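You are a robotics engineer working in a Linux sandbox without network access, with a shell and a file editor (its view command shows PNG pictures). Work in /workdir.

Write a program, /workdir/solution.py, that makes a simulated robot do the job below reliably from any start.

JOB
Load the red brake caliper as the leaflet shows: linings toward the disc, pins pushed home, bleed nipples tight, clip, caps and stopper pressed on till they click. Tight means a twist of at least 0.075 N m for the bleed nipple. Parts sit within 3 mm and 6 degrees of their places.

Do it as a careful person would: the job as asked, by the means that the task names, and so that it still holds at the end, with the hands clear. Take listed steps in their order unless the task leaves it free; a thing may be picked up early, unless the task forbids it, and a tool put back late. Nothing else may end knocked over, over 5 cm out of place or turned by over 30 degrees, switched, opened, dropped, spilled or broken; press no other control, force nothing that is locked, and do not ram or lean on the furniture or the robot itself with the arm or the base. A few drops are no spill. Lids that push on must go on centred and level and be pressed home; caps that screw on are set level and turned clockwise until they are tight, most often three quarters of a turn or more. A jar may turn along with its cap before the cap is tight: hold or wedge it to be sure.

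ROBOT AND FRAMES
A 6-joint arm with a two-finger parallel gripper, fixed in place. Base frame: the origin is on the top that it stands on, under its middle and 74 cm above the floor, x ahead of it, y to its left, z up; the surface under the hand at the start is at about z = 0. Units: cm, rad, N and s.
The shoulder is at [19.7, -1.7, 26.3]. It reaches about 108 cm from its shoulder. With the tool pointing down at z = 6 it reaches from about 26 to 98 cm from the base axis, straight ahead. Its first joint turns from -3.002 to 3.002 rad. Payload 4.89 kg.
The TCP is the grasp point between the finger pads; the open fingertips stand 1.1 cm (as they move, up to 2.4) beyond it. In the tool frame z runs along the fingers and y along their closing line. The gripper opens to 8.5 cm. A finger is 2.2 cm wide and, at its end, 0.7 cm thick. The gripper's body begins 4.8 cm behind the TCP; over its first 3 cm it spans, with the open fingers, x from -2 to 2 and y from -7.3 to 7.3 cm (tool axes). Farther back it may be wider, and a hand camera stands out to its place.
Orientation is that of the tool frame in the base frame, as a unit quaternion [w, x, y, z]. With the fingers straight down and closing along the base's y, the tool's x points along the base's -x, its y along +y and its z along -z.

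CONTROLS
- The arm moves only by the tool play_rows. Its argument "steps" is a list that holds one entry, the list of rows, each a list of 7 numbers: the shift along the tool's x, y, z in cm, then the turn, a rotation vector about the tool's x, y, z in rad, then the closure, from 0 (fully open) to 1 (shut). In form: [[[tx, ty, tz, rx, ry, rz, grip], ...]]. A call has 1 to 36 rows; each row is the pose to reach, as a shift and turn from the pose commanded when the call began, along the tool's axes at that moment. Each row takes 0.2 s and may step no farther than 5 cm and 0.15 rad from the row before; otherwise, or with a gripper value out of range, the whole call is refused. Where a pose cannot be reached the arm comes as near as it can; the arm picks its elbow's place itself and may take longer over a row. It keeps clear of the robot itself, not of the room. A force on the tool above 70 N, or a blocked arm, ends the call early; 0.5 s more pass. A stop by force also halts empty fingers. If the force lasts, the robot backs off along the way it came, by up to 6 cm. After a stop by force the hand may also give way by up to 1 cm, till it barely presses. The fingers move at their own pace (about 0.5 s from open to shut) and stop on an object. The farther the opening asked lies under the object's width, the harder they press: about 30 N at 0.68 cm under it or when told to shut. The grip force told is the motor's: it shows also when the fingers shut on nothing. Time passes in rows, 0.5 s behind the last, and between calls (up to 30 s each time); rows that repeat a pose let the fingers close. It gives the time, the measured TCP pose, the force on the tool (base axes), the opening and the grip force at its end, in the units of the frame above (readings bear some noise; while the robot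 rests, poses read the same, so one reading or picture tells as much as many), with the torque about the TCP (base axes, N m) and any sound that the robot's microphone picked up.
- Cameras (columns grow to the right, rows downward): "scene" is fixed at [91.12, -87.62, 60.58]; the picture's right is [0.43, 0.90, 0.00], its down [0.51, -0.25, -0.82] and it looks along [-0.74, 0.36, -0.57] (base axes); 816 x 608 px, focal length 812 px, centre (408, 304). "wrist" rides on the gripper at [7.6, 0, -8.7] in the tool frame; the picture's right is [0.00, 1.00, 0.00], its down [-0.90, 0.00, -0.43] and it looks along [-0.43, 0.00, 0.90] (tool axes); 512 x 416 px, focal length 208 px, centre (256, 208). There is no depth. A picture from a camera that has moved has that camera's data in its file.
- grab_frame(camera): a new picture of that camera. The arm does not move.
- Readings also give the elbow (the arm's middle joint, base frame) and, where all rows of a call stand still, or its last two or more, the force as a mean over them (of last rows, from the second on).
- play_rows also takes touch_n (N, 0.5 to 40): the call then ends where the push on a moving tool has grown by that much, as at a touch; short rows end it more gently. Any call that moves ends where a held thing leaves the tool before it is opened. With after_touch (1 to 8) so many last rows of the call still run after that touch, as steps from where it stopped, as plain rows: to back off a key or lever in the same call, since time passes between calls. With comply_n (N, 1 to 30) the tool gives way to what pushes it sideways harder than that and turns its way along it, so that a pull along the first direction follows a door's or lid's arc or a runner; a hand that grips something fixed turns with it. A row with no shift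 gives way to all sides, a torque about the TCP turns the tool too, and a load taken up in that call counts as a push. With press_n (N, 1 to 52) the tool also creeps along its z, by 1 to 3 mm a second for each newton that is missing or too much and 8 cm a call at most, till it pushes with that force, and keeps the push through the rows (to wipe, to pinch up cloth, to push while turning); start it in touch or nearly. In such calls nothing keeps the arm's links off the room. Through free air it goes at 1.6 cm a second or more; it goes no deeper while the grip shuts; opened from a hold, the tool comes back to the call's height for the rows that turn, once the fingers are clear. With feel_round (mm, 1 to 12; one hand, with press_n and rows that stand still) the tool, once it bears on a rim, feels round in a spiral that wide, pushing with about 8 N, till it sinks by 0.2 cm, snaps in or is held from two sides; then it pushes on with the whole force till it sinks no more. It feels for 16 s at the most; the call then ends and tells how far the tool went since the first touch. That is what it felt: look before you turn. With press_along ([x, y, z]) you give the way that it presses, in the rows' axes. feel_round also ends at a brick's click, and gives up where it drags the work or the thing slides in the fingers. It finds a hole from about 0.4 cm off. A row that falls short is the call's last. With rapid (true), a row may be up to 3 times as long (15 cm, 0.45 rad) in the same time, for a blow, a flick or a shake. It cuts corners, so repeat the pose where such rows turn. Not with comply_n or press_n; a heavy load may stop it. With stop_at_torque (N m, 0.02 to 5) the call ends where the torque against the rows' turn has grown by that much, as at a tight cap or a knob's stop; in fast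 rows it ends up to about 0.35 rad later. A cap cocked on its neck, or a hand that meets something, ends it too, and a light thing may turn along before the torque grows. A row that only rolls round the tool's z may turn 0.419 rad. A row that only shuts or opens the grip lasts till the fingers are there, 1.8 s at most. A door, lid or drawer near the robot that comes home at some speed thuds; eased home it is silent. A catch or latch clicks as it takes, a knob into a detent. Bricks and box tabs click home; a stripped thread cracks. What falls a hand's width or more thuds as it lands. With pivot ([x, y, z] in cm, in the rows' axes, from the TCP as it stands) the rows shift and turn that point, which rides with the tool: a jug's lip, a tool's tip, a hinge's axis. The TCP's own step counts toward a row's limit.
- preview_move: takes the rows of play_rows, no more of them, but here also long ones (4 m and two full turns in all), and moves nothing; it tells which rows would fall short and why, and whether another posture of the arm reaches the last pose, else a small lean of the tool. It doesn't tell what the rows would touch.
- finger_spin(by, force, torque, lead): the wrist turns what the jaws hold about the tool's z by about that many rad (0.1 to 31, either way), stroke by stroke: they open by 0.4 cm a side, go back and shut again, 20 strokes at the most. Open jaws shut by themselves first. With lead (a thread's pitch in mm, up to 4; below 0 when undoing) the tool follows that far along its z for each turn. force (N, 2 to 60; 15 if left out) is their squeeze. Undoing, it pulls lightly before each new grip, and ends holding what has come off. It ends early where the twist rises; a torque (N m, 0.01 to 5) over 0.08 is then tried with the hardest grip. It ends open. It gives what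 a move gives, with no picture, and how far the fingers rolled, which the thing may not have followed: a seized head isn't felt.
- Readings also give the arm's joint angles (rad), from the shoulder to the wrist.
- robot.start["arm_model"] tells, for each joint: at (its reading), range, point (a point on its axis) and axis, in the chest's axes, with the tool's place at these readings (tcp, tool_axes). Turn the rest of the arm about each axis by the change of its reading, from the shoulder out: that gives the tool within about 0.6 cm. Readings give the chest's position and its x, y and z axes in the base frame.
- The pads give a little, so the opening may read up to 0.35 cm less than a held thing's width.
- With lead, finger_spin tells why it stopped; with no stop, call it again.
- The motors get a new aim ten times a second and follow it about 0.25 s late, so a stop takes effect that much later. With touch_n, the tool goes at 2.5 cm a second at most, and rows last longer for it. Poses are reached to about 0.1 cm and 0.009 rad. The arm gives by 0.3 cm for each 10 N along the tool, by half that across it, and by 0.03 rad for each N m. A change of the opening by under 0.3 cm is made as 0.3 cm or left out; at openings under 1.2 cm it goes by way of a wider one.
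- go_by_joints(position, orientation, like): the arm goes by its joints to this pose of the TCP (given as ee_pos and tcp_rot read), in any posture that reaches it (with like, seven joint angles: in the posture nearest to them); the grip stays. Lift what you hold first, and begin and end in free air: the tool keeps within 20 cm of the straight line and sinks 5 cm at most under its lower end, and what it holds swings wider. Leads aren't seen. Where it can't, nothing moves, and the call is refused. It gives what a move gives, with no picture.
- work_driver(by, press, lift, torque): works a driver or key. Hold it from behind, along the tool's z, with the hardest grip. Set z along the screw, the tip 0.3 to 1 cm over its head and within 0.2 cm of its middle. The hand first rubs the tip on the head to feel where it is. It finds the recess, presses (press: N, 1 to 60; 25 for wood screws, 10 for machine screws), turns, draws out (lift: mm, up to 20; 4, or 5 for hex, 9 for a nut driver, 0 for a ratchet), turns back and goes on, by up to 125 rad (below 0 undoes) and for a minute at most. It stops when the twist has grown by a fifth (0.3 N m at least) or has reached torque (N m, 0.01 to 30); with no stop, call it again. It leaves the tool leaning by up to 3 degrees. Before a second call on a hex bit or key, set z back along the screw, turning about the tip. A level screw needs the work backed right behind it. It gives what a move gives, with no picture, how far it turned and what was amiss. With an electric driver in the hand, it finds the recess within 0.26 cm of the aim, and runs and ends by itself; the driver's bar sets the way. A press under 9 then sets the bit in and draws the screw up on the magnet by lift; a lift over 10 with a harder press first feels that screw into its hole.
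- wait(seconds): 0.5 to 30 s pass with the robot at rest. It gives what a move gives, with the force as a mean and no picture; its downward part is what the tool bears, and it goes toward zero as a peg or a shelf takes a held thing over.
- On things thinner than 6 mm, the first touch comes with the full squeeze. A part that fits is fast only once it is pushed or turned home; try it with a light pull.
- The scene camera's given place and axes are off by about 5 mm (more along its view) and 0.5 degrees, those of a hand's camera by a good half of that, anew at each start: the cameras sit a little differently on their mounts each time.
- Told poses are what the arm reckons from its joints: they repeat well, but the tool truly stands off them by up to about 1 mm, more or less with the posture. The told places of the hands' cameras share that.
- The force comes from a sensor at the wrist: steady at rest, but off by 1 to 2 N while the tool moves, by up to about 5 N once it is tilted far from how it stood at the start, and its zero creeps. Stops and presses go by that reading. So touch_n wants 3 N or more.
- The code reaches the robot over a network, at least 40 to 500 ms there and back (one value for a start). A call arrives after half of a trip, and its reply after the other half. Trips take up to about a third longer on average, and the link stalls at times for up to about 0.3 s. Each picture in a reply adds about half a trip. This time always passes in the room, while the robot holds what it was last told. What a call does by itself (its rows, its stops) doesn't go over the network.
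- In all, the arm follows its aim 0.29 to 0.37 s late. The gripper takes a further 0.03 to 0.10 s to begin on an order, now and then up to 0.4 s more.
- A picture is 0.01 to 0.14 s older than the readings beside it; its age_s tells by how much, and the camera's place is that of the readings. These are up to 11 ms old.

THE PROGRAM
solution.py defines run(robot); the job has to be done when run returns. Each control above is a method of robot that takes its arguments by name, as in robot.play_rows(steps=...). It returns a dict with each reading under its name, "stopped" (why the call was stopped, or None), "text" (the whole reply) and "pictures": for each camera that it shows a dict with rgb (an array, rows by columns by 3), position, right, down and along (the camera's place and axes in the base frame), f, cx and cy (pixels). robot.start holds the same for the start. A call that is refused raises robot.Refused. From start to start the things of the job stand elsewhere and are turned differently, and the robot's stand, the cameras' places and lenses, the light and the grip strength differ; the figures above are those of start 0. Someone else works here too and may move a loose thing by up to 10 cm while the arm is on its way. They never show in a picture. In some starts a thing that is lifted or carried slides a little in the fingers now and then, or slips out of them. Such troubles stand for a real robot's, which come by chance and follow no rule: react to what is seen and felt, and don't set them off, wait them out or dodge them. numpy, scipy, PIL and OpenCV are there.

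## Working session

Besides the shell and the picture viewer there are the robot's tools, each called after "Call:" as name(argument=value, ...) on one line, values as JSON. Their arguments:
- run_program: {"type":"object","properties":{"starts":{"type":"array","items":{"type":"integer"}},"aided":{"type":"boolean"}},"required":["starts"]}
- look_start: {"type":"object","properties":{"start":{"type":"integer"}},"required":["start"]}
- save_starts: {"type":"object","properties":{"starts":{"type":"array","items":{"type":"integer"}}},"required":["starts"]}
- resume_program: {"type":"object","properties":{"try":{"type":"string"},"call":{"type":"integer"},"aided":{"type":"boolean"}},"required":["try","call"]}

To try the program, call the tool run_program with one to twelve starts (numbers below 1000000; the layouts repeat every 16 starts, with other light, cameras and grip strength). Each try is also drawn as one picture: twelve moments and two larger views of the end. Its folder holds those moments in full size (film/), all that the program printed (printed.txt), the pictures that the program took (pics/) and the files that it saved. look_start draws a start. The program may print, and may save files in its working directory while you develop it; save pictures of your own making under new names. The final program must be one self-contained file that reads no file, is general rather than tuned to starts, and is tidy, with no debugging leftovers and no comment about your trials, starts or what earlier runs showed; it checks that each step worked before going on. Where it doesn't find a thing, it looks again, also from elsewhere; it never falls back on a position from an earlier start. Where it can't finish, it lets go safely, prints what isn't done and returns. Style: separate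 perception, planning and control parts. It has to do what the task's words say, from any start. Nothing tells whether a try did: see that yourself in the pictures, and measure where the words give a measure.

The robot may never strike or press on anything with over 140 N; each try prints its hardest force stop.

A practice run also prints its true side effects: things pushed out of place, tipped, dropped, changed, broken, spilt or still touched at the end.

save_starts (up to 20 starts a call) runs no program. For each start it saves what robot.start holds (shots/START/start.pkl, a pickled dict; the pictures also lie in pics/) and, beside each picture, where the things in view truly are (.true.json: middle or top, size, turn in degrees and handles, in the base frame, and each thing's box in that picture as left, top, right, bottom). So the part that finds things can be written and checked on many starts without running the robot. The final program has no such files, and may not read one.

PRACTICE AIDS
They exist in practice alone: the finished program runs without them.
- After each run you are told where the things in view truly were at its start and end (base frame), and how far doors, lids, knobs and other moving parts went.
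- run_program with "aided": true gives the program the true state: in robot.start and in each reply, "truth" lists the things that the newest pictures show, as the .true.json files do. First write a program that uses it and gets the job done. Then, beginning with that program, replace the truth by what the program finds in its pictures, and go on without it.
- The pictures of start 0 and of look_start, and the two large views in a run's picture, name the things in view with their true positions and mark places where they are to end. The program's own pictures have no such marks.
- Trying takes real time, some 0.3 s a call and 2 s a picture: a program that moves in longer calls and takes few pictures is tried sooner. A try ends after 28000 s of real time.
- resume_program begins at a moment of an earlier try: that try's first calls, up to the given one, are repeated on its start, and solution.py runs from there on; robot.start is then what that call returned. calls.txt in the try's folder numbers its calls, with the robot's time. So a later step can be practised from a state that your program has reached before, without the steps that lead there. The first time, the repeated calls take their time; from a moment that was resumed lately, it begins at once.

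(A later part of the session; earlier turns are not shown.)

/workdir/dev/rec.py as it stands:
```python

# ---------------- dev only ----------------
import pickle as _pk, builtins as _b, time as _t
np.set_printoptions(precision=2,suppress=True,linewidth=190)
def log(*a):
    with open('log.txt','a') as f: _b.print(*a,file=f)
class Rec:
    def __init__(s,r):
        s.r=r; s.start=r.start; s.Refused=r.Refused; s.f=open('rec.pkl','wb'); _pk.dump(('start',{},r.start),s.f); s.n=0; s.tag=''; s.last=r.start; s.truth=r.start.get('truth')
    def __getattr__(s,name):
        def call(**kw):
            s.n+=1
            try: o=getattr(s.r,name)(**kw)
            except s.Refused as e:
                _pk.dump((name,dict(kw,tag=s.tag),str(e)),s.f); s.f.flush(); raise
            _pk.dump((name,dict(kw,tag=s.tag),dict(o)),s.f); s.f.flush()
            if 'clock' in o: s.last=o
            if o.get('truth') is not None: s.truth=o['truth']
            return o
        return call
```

```bash
cd /workdir; wc -l src/*.py; cat build.sh
```

```text
   25 src/00_head.py
   75 src/10_geometry.py
  204 src/20_models.py
  140 src/22_kinds.py
  100 src/30_view.py
  105 src/32_edges.py
  240 src/34_parts.py
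   65 src/36_bench.py
  100 src/38_world.py
  267 src/40_plan.py
  165 src/42_grips.py
  113 src/50_hand.py
  129 src/52_scout.py
  185 src/54_job.py
 1913 total
#!/bin/bash
cd /workdir; if [ "$1" = final ]; then cat src/*.py > solution.py; else cat src/*.py dev/rec.py dev/trace.py $1 > solution.py; fi; python3 -m pyflakes solution.py 2>/dev/null; python3 -c "import ast;ast.parse(open('/workdir/solution.py').read())"
```

```bash
cd /workdir; cat src/00_head.py src/10_geometry.py src/20_models.py src/22_kinds.py
```

```text
"""Loads a brake caliper with pads, shims, pins, clip, bleed nipples, caps and stopper.

The file has five parts: geometry, models, perception, planning and control.
Lengths are in cm, angles in rad, and poses are 4 x 4 matrices in the base frame.
"""
import copy
import itertools
from dataclasses import dataclass, field, replace
from functools import cached_property, lru_cache

import cv2
import numpy as np
from scipy import ndimage
from scipy.spatial import ConvexHull
from scipy.spatial.transform import Rotation


class Trouble(Exception):
    """A step did not go as planned."""


class Slipped(Trouble):
    """The part in hand has left the fingers."""


# ======================================================================================
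# Geometry
# ======================================================================================

X, Y, Z = np.eye(3)
DEG = np.pi / 180


def rigid(rotation=np.eye(3), position=(0, 0, 0)):
    """Poses from rotations and positions; leading axes broadcast."""
    rotation, position = np.asarray(rotation, float), np.asarray(position, float)
    pose = np.zeros(np.broadcast_shapes(rotation.shape[:-2], position.shape[:-1]) + (4, 4))
    pose[..., :3, :3], pose[..., :3, 3], pose[..., 3, 3] = rotation, position, 1
    return pose


def shift(*position):
    return rigid(position=position if len(position) == 3 else position[0])


def twist(vector):
    """Poses from six numbers each: a shift and a rotation vector."""
    vector = np.asarray(vector, float)
    rotation = Rotation.from_rotvec(vector[..., 3:].reshape(-1, 3)).as_matrix()
    return rigid(rotation.reshape(vector.shape[:-1] + (3, 3)), vector[..., :3])


def untwist(pose):
    rotation = Rotation.from_matrix(pose[..., :3, :3].reshape(-1, 3, 3)).as_rotvec()
    return np.concatenate([pose[..., :3, 3], rotation.reshape(pose.shape[:-2] + (3,))], -1)


def turn(axis, angle):
    return twist(np.multiply.outer(angle, np.r_[0, 0, 0, axis]))


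def inverse(pose):
    rotation = np.swapaxes(pose[..., :3, :3], -1, -2)
    return rigid(rotation, -(rotation @ pose[..., :3, 3:])[..., 0])


def rotate(pose, vectors):
    return vectors @ np.swapaxes(pose[..., :3, :3], -1, -2)


def transform(pose, points):
    return rotate(pose, points) + pose[..., None, :3, 3]


def nudge(pose, vector):
    """The pose shifted and turned about its own origin, along the base axes."""
    step = twist(vector)
    return rigid(step[..., :3, :3] @ pose[..., :3, :3], step[..., :3, 3] + pose[..., :3, 3])


def origin(pose):
    return pose[..., :3, 3]


def length(vectors):
    return np.linalg.norm(vectors, axis=-1)


def unit(vectors):
    return vectors / np.maximum(length(vectors), 1e-9)[..., None]


def dot(a, b):
    return (a * b).sum(-1)


def circle(count):
    return np.arange(count) * 2 * np.pi / count


# ======================================================================================
# Models: every thing is a set of convex solids
# ======================================================================================

(TABLE, RED, PLATE, WOOD, PAPER, BLUE, LINING, STEEL, MIRROR, SPRING, BRASS, RUBBER, YELLOW,
 HAND) = range(14)


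class Solid:
    """A convex piece of one material. The edges of a sharp one can be traced in pictures."""

    def __init__(self, corners, material, sharp=True):
        self.corners, self.material, self.sharp = np.array(corners, float), material, sharp
        self.hull = ConvexHull(self.corners)
        self.planes = np.unique(self.hull.equations.round(6) + 0.0, axis=0)

    def holds(self, points, margin):
        return (points @ self.planes[:, :3].T + self.planes[:, 3]).max(-1) < margin

    def edge_samples(self, spacing):
        """Rows of point, tangent, the normals of the two faces, and length."""
        hull, rows = self.hull, []
        for face, others in enumerate(hull.neighbors):
            for corner, other in enumerate(others):
                normals = hull.equations[[face, other], :3]
                if face < other and normals[0] @ normals[1] < 0.9999:
                    a, b = self.corners[np.delete(hull.simplices[face], corner)]
                    count = int(np.ceil(length(b - a) / spacing))
                    rows += [np.r_[a + (b - a) * t, unit(b - a), *normals, length(b - a) / count]
                             for t in (np.arange(count) + 0.5) / count]
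        return np.array(rows)

    def skin_samples(self, spacing):
        """Rows of point, normal and material, spread evenly over the faces."""
        a, b, c = np.moveaxis(self.corners[self.hull.simplices], 1, 0)
        areas = np.cumsum(length(np.cross(b - a, c - a)) / 2)
        steps = np.arange(0.5, areas[-1] / spacing ** 2)
        face = np.searchsorted(areas, steps * spacing ** 2)
        s, t = np.sqrt(steps * 0.754878 % 1)[:, None], (steps * 0.569840 % 1)[:, None]
        points = (1 - s) * a[face] + s * (1 - t) * b[face] + s * t * c[face]
        return np.c_[points, self.hull.equations[face, :3], np.full(len(face), self.material)]


def box(xs, ys, zs, material, sharp=True):
    return Solid(list(itertools.product(xs, ys, zs)), material, sharp)


def ring(centre, axis, radius, sides=20):
    first = X if axis[0] == 0 else Y
    return np.add(centre, radius * rotate(turn(axis, circle(sides)), first))


def rod(start, axis, size, radius, material, sides=20, end_radius=None, sharp=True):
    end = ring(np.add(start, size * axis), axis, end_radius or radius, sides)
    return Solid(np.r_[ring(start, axis, radius, sides), end], material, sharp)


def hole(centre, axis, radius, sides=20):
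    """Edge samples for the rim of a hole in a face whose normal is the axis."""
    points = ring(centre, axis, radius, sides)
    return np.c_[points, unit(np.cross(axis, points - centre)), np.tile(axis, (sides, 2)),
                 np.full(sides, 2 * np.pi * radius / sides), np.ones(sides)]


class Shape:
    """The solids of one rigid thing, with samples of its edges and of its skin."""

    def __init__(self, solids, holes=(), spacing=0.2, creases=True):
        self.solids, self.holes, self.spacing, self.creases = solids, holes, spacing, creases
        self.corners = np.concatenate([solid.corners for solid in solids])
        self.radius = length(self.corners).max()
        self.round = max(np.ptp(self.corners[:, :2], axis=0)) < 2

    def _exposed(self, solid, rows):
        buried = [other.holds(rows[:, :3], 0.01) for other in self.solids if other is not solid]
        return rows[~np.any(buried, axis=0)] if buried else rows

    @cached_property
    def edges(self):
        """Edge samples; the last column tells whether an edge shows off the outline, too."""
        rows = np.concatenate([self._exposed(solid, solid.edge_samples(self.spacing))
                               for solid in self.solids if solid.sharp])
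        crease = self.creases & (dot(rows[:, 6:9], rows[:, 9:12]) < 0.7)
        if not self.creases:
            rows, crease = rows[rows[:, 2] > 0.05], crease[rows[:, 2] > 0.05]
        return np.concatenate([np.c_[rows, crease], *self.holes])

    @cached_property
    def feet(self):
        """Points on which the thing may rest."""
        outer = self.corners[ConvexHull(self.corners).vertices]
        return np.r_[outer[::len(outer) // 40 + 1], self.skin[::len(self.skin) // 30, :3]]

    @cached_property
    def skin(self):
        return np.concatenate([self._exposed(solid, solid.skin_samples(self.spacing))
                               for solid in self.solids])


# The bench frame lies under the caliper's middle: x toward the pin board, y toward the leaflet.
NIPPLE_PORTS, STOPPER_PORT, PORT_TOP = [(5.5, 3.7), (5.5, -3.7)], (-5.5, -3.7), 7.22
RACK_X, PAD_SLOTS, SHIM_SLOTS = -18.5, (-4.1, 0.7), (5.7, 9.9)
PIN_RESTS, HOLDER_HOLES = (15, 18.6), [(x, -4.8, 2.1) for x in (15, 18.5, 22)]


def _caliper():
    solids = [box((-9, 9), (-7.8, 7.8), (0, 0.6), PLATE),
              box((4.2, 7.8), (-7.5, -5.3), (0.6, 0.62), PAPER, False),
              box((-3.9, 3.9), (-0.58, 0.58), (0.6, 5.4), STEEL)]
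    for s in (-1, 1):
        solids += [box((-6.5, 6.5), (2.4 * s, 5.1 * s), (0.6, 6.2), RED, False),
                   box((4 * s, 6.5 * s), (-2.4, 2.4), (0.6, 6.2), RED, False)]
        for x in (-2.4, 2.4):
            solids += [rod((x * 0.85, 5.1 * s, 3.6), s * Y, 0.55, 1.9, RED, 12, sharp=False),
                       rod((x, 2.65 * s, 7.7), s * Y, 0.92, 0.8, RED, 12, sharp=False),
                       box((x - 0.8, x + 0.8), (2.65 * s, 3.57 * s), (6.2, 7.7), RED, False)]
    return solids + [rod((*port, 5), Z, PORT_TOP - 5, 0.95, RED, sharp=False)
                     for port in (*NIPPLE_PORTS, STOPPER_PORT)]


def _rack():
    walls = [(y + s * half, y + s * (half + 0.6)) for s in (-1, 1)
             for slots, half in ((PAD_SLOTS, 0.83), (SHIM_SLOTS, 0.18)) for y in slots]
    return ([box((RACK_X - 5.2, RACK_X + 5.2), (-6.8, 12.8), (0, 0.8), WOOD)]
            + [box((RACK_X - 3.1, RACK_X + 3.1), ys, (0.8, 2.5), WOOD, False) for ys in walls])


def _pin_board():
    solids = [box((12.7, 24.3), (-7.2, 11.2), (0, 0.8), WOOD),
              box((13.7, 23.3), (-5.8, -3.8), (0.8, 2.1), WOOD, False)]
    for ys in ((4.1, 4.7), (7.9, 8.5)):
        solids += [box((21.1, 23.1), ys, (0.8, 2.2), WOOD, False)]
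        for x in PIN_RESTS:
            solids += [box((x - 0.9, x + 0.9), ys, (0.8, 2), WOOD, False)]
            solids += [box((x + 0.35 * s, x + 0.9 * s), ys, (2, 2.5), WOOD, False) for s in (-1, 1)]
    return solids


def _eared_plate(front, back, bottom, material, *extras):
    """What pads and shims share: a plate with two pierced ears."""
    def slab(outline):
        return Solid([(x, y, bottom + z) for x, _, z in outline for y in (front, back)], material)

    solids = [slab([(s * x, 0, z) for s in (-1, 1)
                    for x, z in ((3.65, 0), (3.9, 0.25), (3.9, 4.95), (3.65, 5.2))])]
    solids += [slab([*ring((x, 0, 5.7), Y, 0.8), (x - 0.8, 0, 5.1), (x + 0.8, 0, 5.1)])
               for x in (-2.4, 2.4)]
    holes = [hole((x, y, bottom + 5.7), side * Y, 0.5, 12)
             for x in (-2.4, 2.4) for y, side in ((front, -1), (back, 1))]
    return Shape(solids + list(extras), holes, 0.4)


BENCH = Shape(_caliper() + _rack() + _pin_board(),
              [hole((*port, PORT_TOP), Z, 0.57) for port in (*NIPPLE_PORTS, STOPPER_PORT)]
              + [hole(centre, Z, 0.515) for centre in HOLDER_HOLES], 0.6, creases=False)
LEAFLET = Shape([Solid([(x, y, z) for x in (-21, 21) for y, z in ((0, 0), (14, 26.5), (19.3, 0))],
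                       PAPER)], spacing=2)
LEAFLET_ZONE = Shape([Solid([(x, y, z) for x in (-35, 35)
                             for y, z in ((14, 0), (28, 26.5), (40, 0))], PAPER)])
PAGE = unit(np.array([0, 14, 26.5]))
PAD = _eared_plate(0.25, 0.75, -3.25, BLUE, *[
    box((0.1 * s, 3.62 * s), (-0.75, 0.25), (-3.05, 1.75), LINING) for s in (-1, 1)])
SHIM = _eared_plate(-0.1, 0.1, -3.8, MIRROR, box((-1.1, 1.1), (-0.1, 0.1), (1.3, 3.8), MIRROR))
PIN = Shape([rod((0, 0, 3.2), Z, 1.4, 0.6, STEEL), rod((0, 0, -4), Z, 7.2, 0.3, STEEL),
             rod((0, 0, -4), -Z, 0.6, 0.3, STEEL, end_radius=0.1)], spacing=0.25)
CLIP = Shape([box((-3.1, 3.1), (-0.9, 0.9), (-0.22, -0.1), SPRING),
              box((-0.9, 0.9), (-0.9, 0.9), (-0.1, 0.9), SPRING)]
             + [box((2.85 * s, 3.1 * s), (-0.9, 0.9), (-0.9, -0.22), SPRING) for s in (-1, 1)],
             spacing=0.28)
NIPPLE = Shape([rod((0, 0, -1.5), Z, 1, 0.475, BRASS), rod((0, 0, -0.5), Z, 1, 0.808, BRASS, 6),
                rod((0, 0, 0.5), Z, 0.95, 0.33, BRASS)])
CAP = Shape([rod((0, 0, -0.72), Z, 1.44, 0.7, RUBBER)])
STOPPER = Shape([rod((0, 0, -1.15), Z, 0.85, 0.48, YELLOW), rod((0, 0, -0.3), Z, 1.45, 0.85, YELLOW)])


def fingertip(opening):
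    """How far the fingertips stand beyond the TCP."""
    return np.sqrt(5.75 ** 2 - (opening / 2 - 0.57) ** 2) - 3.3


@lru_cache(maxsize=None)
def gripper(opening):
    """The hand at an opening, in the tool frame."""
    def link(half_width, radius, *joints):
        return Solid(np.concatenate([ring((x, side * y, z), X, radius, 8) for y, z in joints
                                     for x in (-half_width, half_width)]), HAND)

    y, z, share = opening / 2, fingertip(opening), opening / 8.5
    solids = []
    for side in (-1, 1):
        elbow = (5.5 + 0.9 * share, -7 - 1.9 * share)
        solids += [box((-1.1, 1.1), (side * y, side * (y + 0.7)), (z - 3.75, z), HAND),
                   link(0.8, 0.5, (y + 0.7, z - 1.7), (y + 0.95, z - 2.8), (y + 0.9, z - 4.4)),
                   link(1.95, 0.62, (y + 0.75, z - 4.45), (1.32, -7.75)),
                   link(1.35, 0.6, (y + 0.9, z - 4.45), (y + 2.55, z - 5.1)),
                   link(1.35, 0.65, (y + 2.55, z - 5.1), elbow),
                   link(1.35, 0.65, elbow, (3, -8.3))]
    return Shape(solids + [box((-1.7, 1.7), (-2.6, 2.6), (-9, -5), HAND),
                           rod((0, 0, -6.6), -Z, 2.2, 2.6, HAND, 12, end_radius=3.9),
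                           rod((0, 0, -8.8), -Z, 15, 3.9, HAND, 12),
                           box((-5.7, -3), (-1.5, 1.5), (-12, -6), HAND),
                           box((6.3, 9.9), (-1.3, 1.3), (-10.8, -7.2), HAND, False)], spacing=0.5)


@dataclass(frozen=True)
class Faces:
    """Two opposite faces by which a part can be taken.

    They lie in a frame whose y is the closing line; `bearing` holds their extent along its x
    and z, and the fingers are aimed at the anchors.
    """
    frame: np.ndarray
    width: float
    bearing: tuple
    anchors: tuple = ((0, 0),)
    angles: int = 24
    flaw: float = 0

    def grips(self, shape):
        """Tool poses in the part's frame that hold well and leave it room, and their flaws."""
        (x0, x1), (z0, z1) = self.bearing
        face = np.mgrid[x0:x1 + 0.01:0.1, :1, z0:z1 + 0.01:0.1].reshape(3, -1).T
        tip = fingertip(self.width)
        aims = [shift(x, 0, z) for x, z in self.anchors]
        offsets = [shift(side, 0, depth - tip) for side in (-0.7, -0.35, 0, 0.35, 0.7)
                   for depth in (0.05, 0.25, 0.45, 0.75, 1.1, 1.6)]
        tools = (np.array(aims)[:, None, None] @ turn(Y, circle(self.angles))[:, None]
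                 @ np.array(offsets)).reshape(-1, 4, 4)
        x, _, z = np.moveaxis(transform(inverse(tools), face), -1, 0)
        inset = np.minimum(1.1 - np.abs(x), np.minimum(tip - z, 3.5 - tip + z))
        covered = np.clip(inset / 0.4, 0, 1)
        count = covered.sum(1) + 1e-6
        middle = covered @ face / count[:, None]
        span = np.sqrt(12 * (covered @ dot(face, face) / count - dot(middle, middle)).clip(0))
        flaws = (self.flaw + 3 * (1 - np.minimum(span / min(1.5, np.hypot(x1 - x0, z1 - z0)), 1))
                 + 3 * (1 - covered.max(1)) + 0.5 * (1 - count / count.max())
                 + 0.3 * np.abs(transform(inverse(tools), middle[:, None])[:, 0, 0]))
        good = (span > 0.35) & (inset.max(1) > 0.12)
        tools, flaws = self.frame @ tools[good], flaws[good]
        skin = transform(inverse(tools), shape.skin[::len(shape.skin) // 250 + 1, :3])
        hand = gripper(self.width + 0.3).solids
        free = ~np.any([solid.holds(skin, 0.1).any(1) for solid in hand], 0)
        return tools[free], flaws[free]


@dataclass(eq=False)
class Kind:
    """A kind of part: how it can be held and laid down, and how it goes into the caliper.

    A gap is a distance before the seat, along the way in.
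    """
    name: str
    shape: Shape
    faces: list
    turns: int                  # how many turns about its z leave it the same
    rests: list                 # the ways in which it lies still on the table
    seats: list                 # its places in the bench frame
    entry: float                # the gap at which it first meets the caliper
    releases: tuple             # the gaps at which the fingers may let go
    crown: float                # where on its z it can be pushed home
    push: float                 # the force that it may need for that
    caught: float = 0.35        # the gap under which it is past any rim
    nudge: float = 4            # the force that it may need till then
    clicks: bool = False
    stores: tuple = ()          # where the bench has racks for it
    lead_in: tuple = (0, 0)     # till which gap it keeps how much farther from the disc
    way: np.ndarray = field(default_factory=lambda: -Z)

    @cached_property
    def grips(self):
        """Tool poses in the part's frame, the widths that they hold, and their flaws."""
        sets = [(*faces.grips(self.shape), faces.width) for faces in self.faces]
        tools = np.concatenate([tools for tools, _, _ in sets])
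        tip_foreshortened = (self.shape is PIN) & (tools[:, 2, 0] < 0)
        return (tools, np.concatenate([np.full(len(tools), width) for tools, _, width in sets]),
                np.concatenate([flaws for _, flaws, _ in sets]) + 2 * tip_foreshortened)

    @cached_property
    def symmetries(self):
        return turn(Z, circle(self.turns))


def _kinds():
    same, about, sideways = np.eye(4), turn(Z, np.pi), turn(Z, np.pi / 2)
    face_up, face_down, lying = turn(X, np.pi / 2), turn(X, -np.pi / 2), turn(Y, np.pi / 2)

    def waist(width, low, high, aim=0, flaw=0):
        return Faces(shift(0, 0, (low + high) / 2), width,
                     ((0, 0), ((low - high) / 2, (high - low) / 2)), ((0, aim),), flaw=flaw)

    def ends(width, radius):
        return [Faces(frame, width, ((-radius, radius),) * 2, angles=1, flaw=2)
                for frame in (face_up, face_down)]

    plate = ((0, 1), (0, -2.6), (-3, -0.7), (3, -0.7))
    pad = Kind(
        "pad", PAD,
        [Faces(frame, 1.5, ((-3.5, 3.5), (-3, 1.7)), plate) for frame in (same, about)]
        + [Faces(shift(0, 0.5, 0) @ frame, 7.8, ((-0.2, 0.2), (-3.2, 1.7)), ((0, 0.9), (0, -0.7)),
                 flaw=2) for frame in (sideways, sideways @ about)],
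        turns=1, rests=[face_up, face_down],
        seats=[shift(0, -1.38, 5.25) @ about, shift(0, 1.38, 5.25)], entry=4.2,
        releases=(0.4, 0.7, 1.1, 1.6, 2.2), crown=1.95, push=8, caught=2.3, lead_in=(2.6, 0.1),
        stores=[shift(RACK_X, y, 4.05) for y in PAD_SLOTS])
    shim = Kind(
        "shim", SHIM,
        [Faces(same, 0.2, ((-1.1, 1.1), (1.4, 3.8)), ((0, 3),)),
         Faces(same, 0.2, ((-3.9, 3.9), (-3.8, 1.4)), plate[1:], flaw=1)],
        turns=2, rests=[face_up], seats=[shift(0, y, 5.8) for y in (-2.27, 2.27)], entry=6.5,
        releases=(0.1, 0.5, 1, 1.6, 2.2), crown=3.8, push=8, caught=2.3, lead_in=(4.5, 0.14),
        stores=[shift(RACK_X, y, 4.6) for y in SHIM_SLOTS])
    pin = Kind(
        "pin", PIN, [waist(1.2, 3.2, 4.6), waist(0.6, -1, 2.5, flaw=3)], turns=24, rests=[lying],
        seats=[shift(x, -0.4, 7.7) @ face_up for x in (-2.4, 2.4)], entry=7.8,
        releases=(0.4, 1), crown=4.6, push=14, caught=1.1, nudge=8, way=Y,
        stores=[shift(x, 6.4, 2.3) @ face_up for x in PIN_RESTS])
    clip = Kind(
        "clip", CLIP,
        [Faces(shift(0, 0, 0.4) @ sideways, 1.8, ((-0.8, 0.8), (-0.5, 0.5))),
         Faces(shift(0, 0, 0.3), 1.8, ((-0.8, 0.8), (-0.5, 0.6)), flaw=1),
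         Faces(shift(0, 0, -0.5) @ sideways, 6.2, ((-0.9, 0.9), (-0.4, 0.4)), flaw=3)],
        turns=2, rests=[same, face_up], seats=[shift(0, 0, 8.3)], entry=0.7, releases=(0, 0.3),
        crown=0.9, push=36, clicks=True)
    nipple = Kind(
        "bleed nipple", NIPPLE,
        [waist(1.6, -0.5, 0.5), waist(0.66, 0.5, 1.4, 0.45, 3), waist(0.95, -1.5, -0.5, -0.45, 3),
         *ends(2.95, 0.3)],
        turns=24, rests=[lying], seats=[shift(*port, 7.8) for port in NIPPLE_PORTS], entry=0.92,
        releases=(0.35, 0.5, 0.62), crown=1.45, push=0, caught=0.65)
    cap = Kind(
        "cap", CAP, [waist(1.4, -0.7, 0.7), *ends(1.45, 0.5)], turns=24, rests=[same, lying],
        seats=[shift(*port, 9.1) for port in NIPPLE_PORTS], entry=0.9, releases=(0, 0.3),
        crown=0.72, push=24, clicks=True)
    stopper = Kind(
        "stopper", STOPPER,
        [waist(1.7, -0.3, 1.1), waist(0.96, -1.1, -0.3, -0.55, 3), *ends(2.3, 0.4)], turns=24,
        rests=[lying], seats=[shift(*STOPPER_PORT, 7.5)], entry=0.87, releases=(0.15, 0.3, 0.5),
        crown=1.15, push=36, caught=0.55, clicks=True)
    return pad, shim, pin, clip, nipple, cap, stopper


KINDS = _kinds()
```

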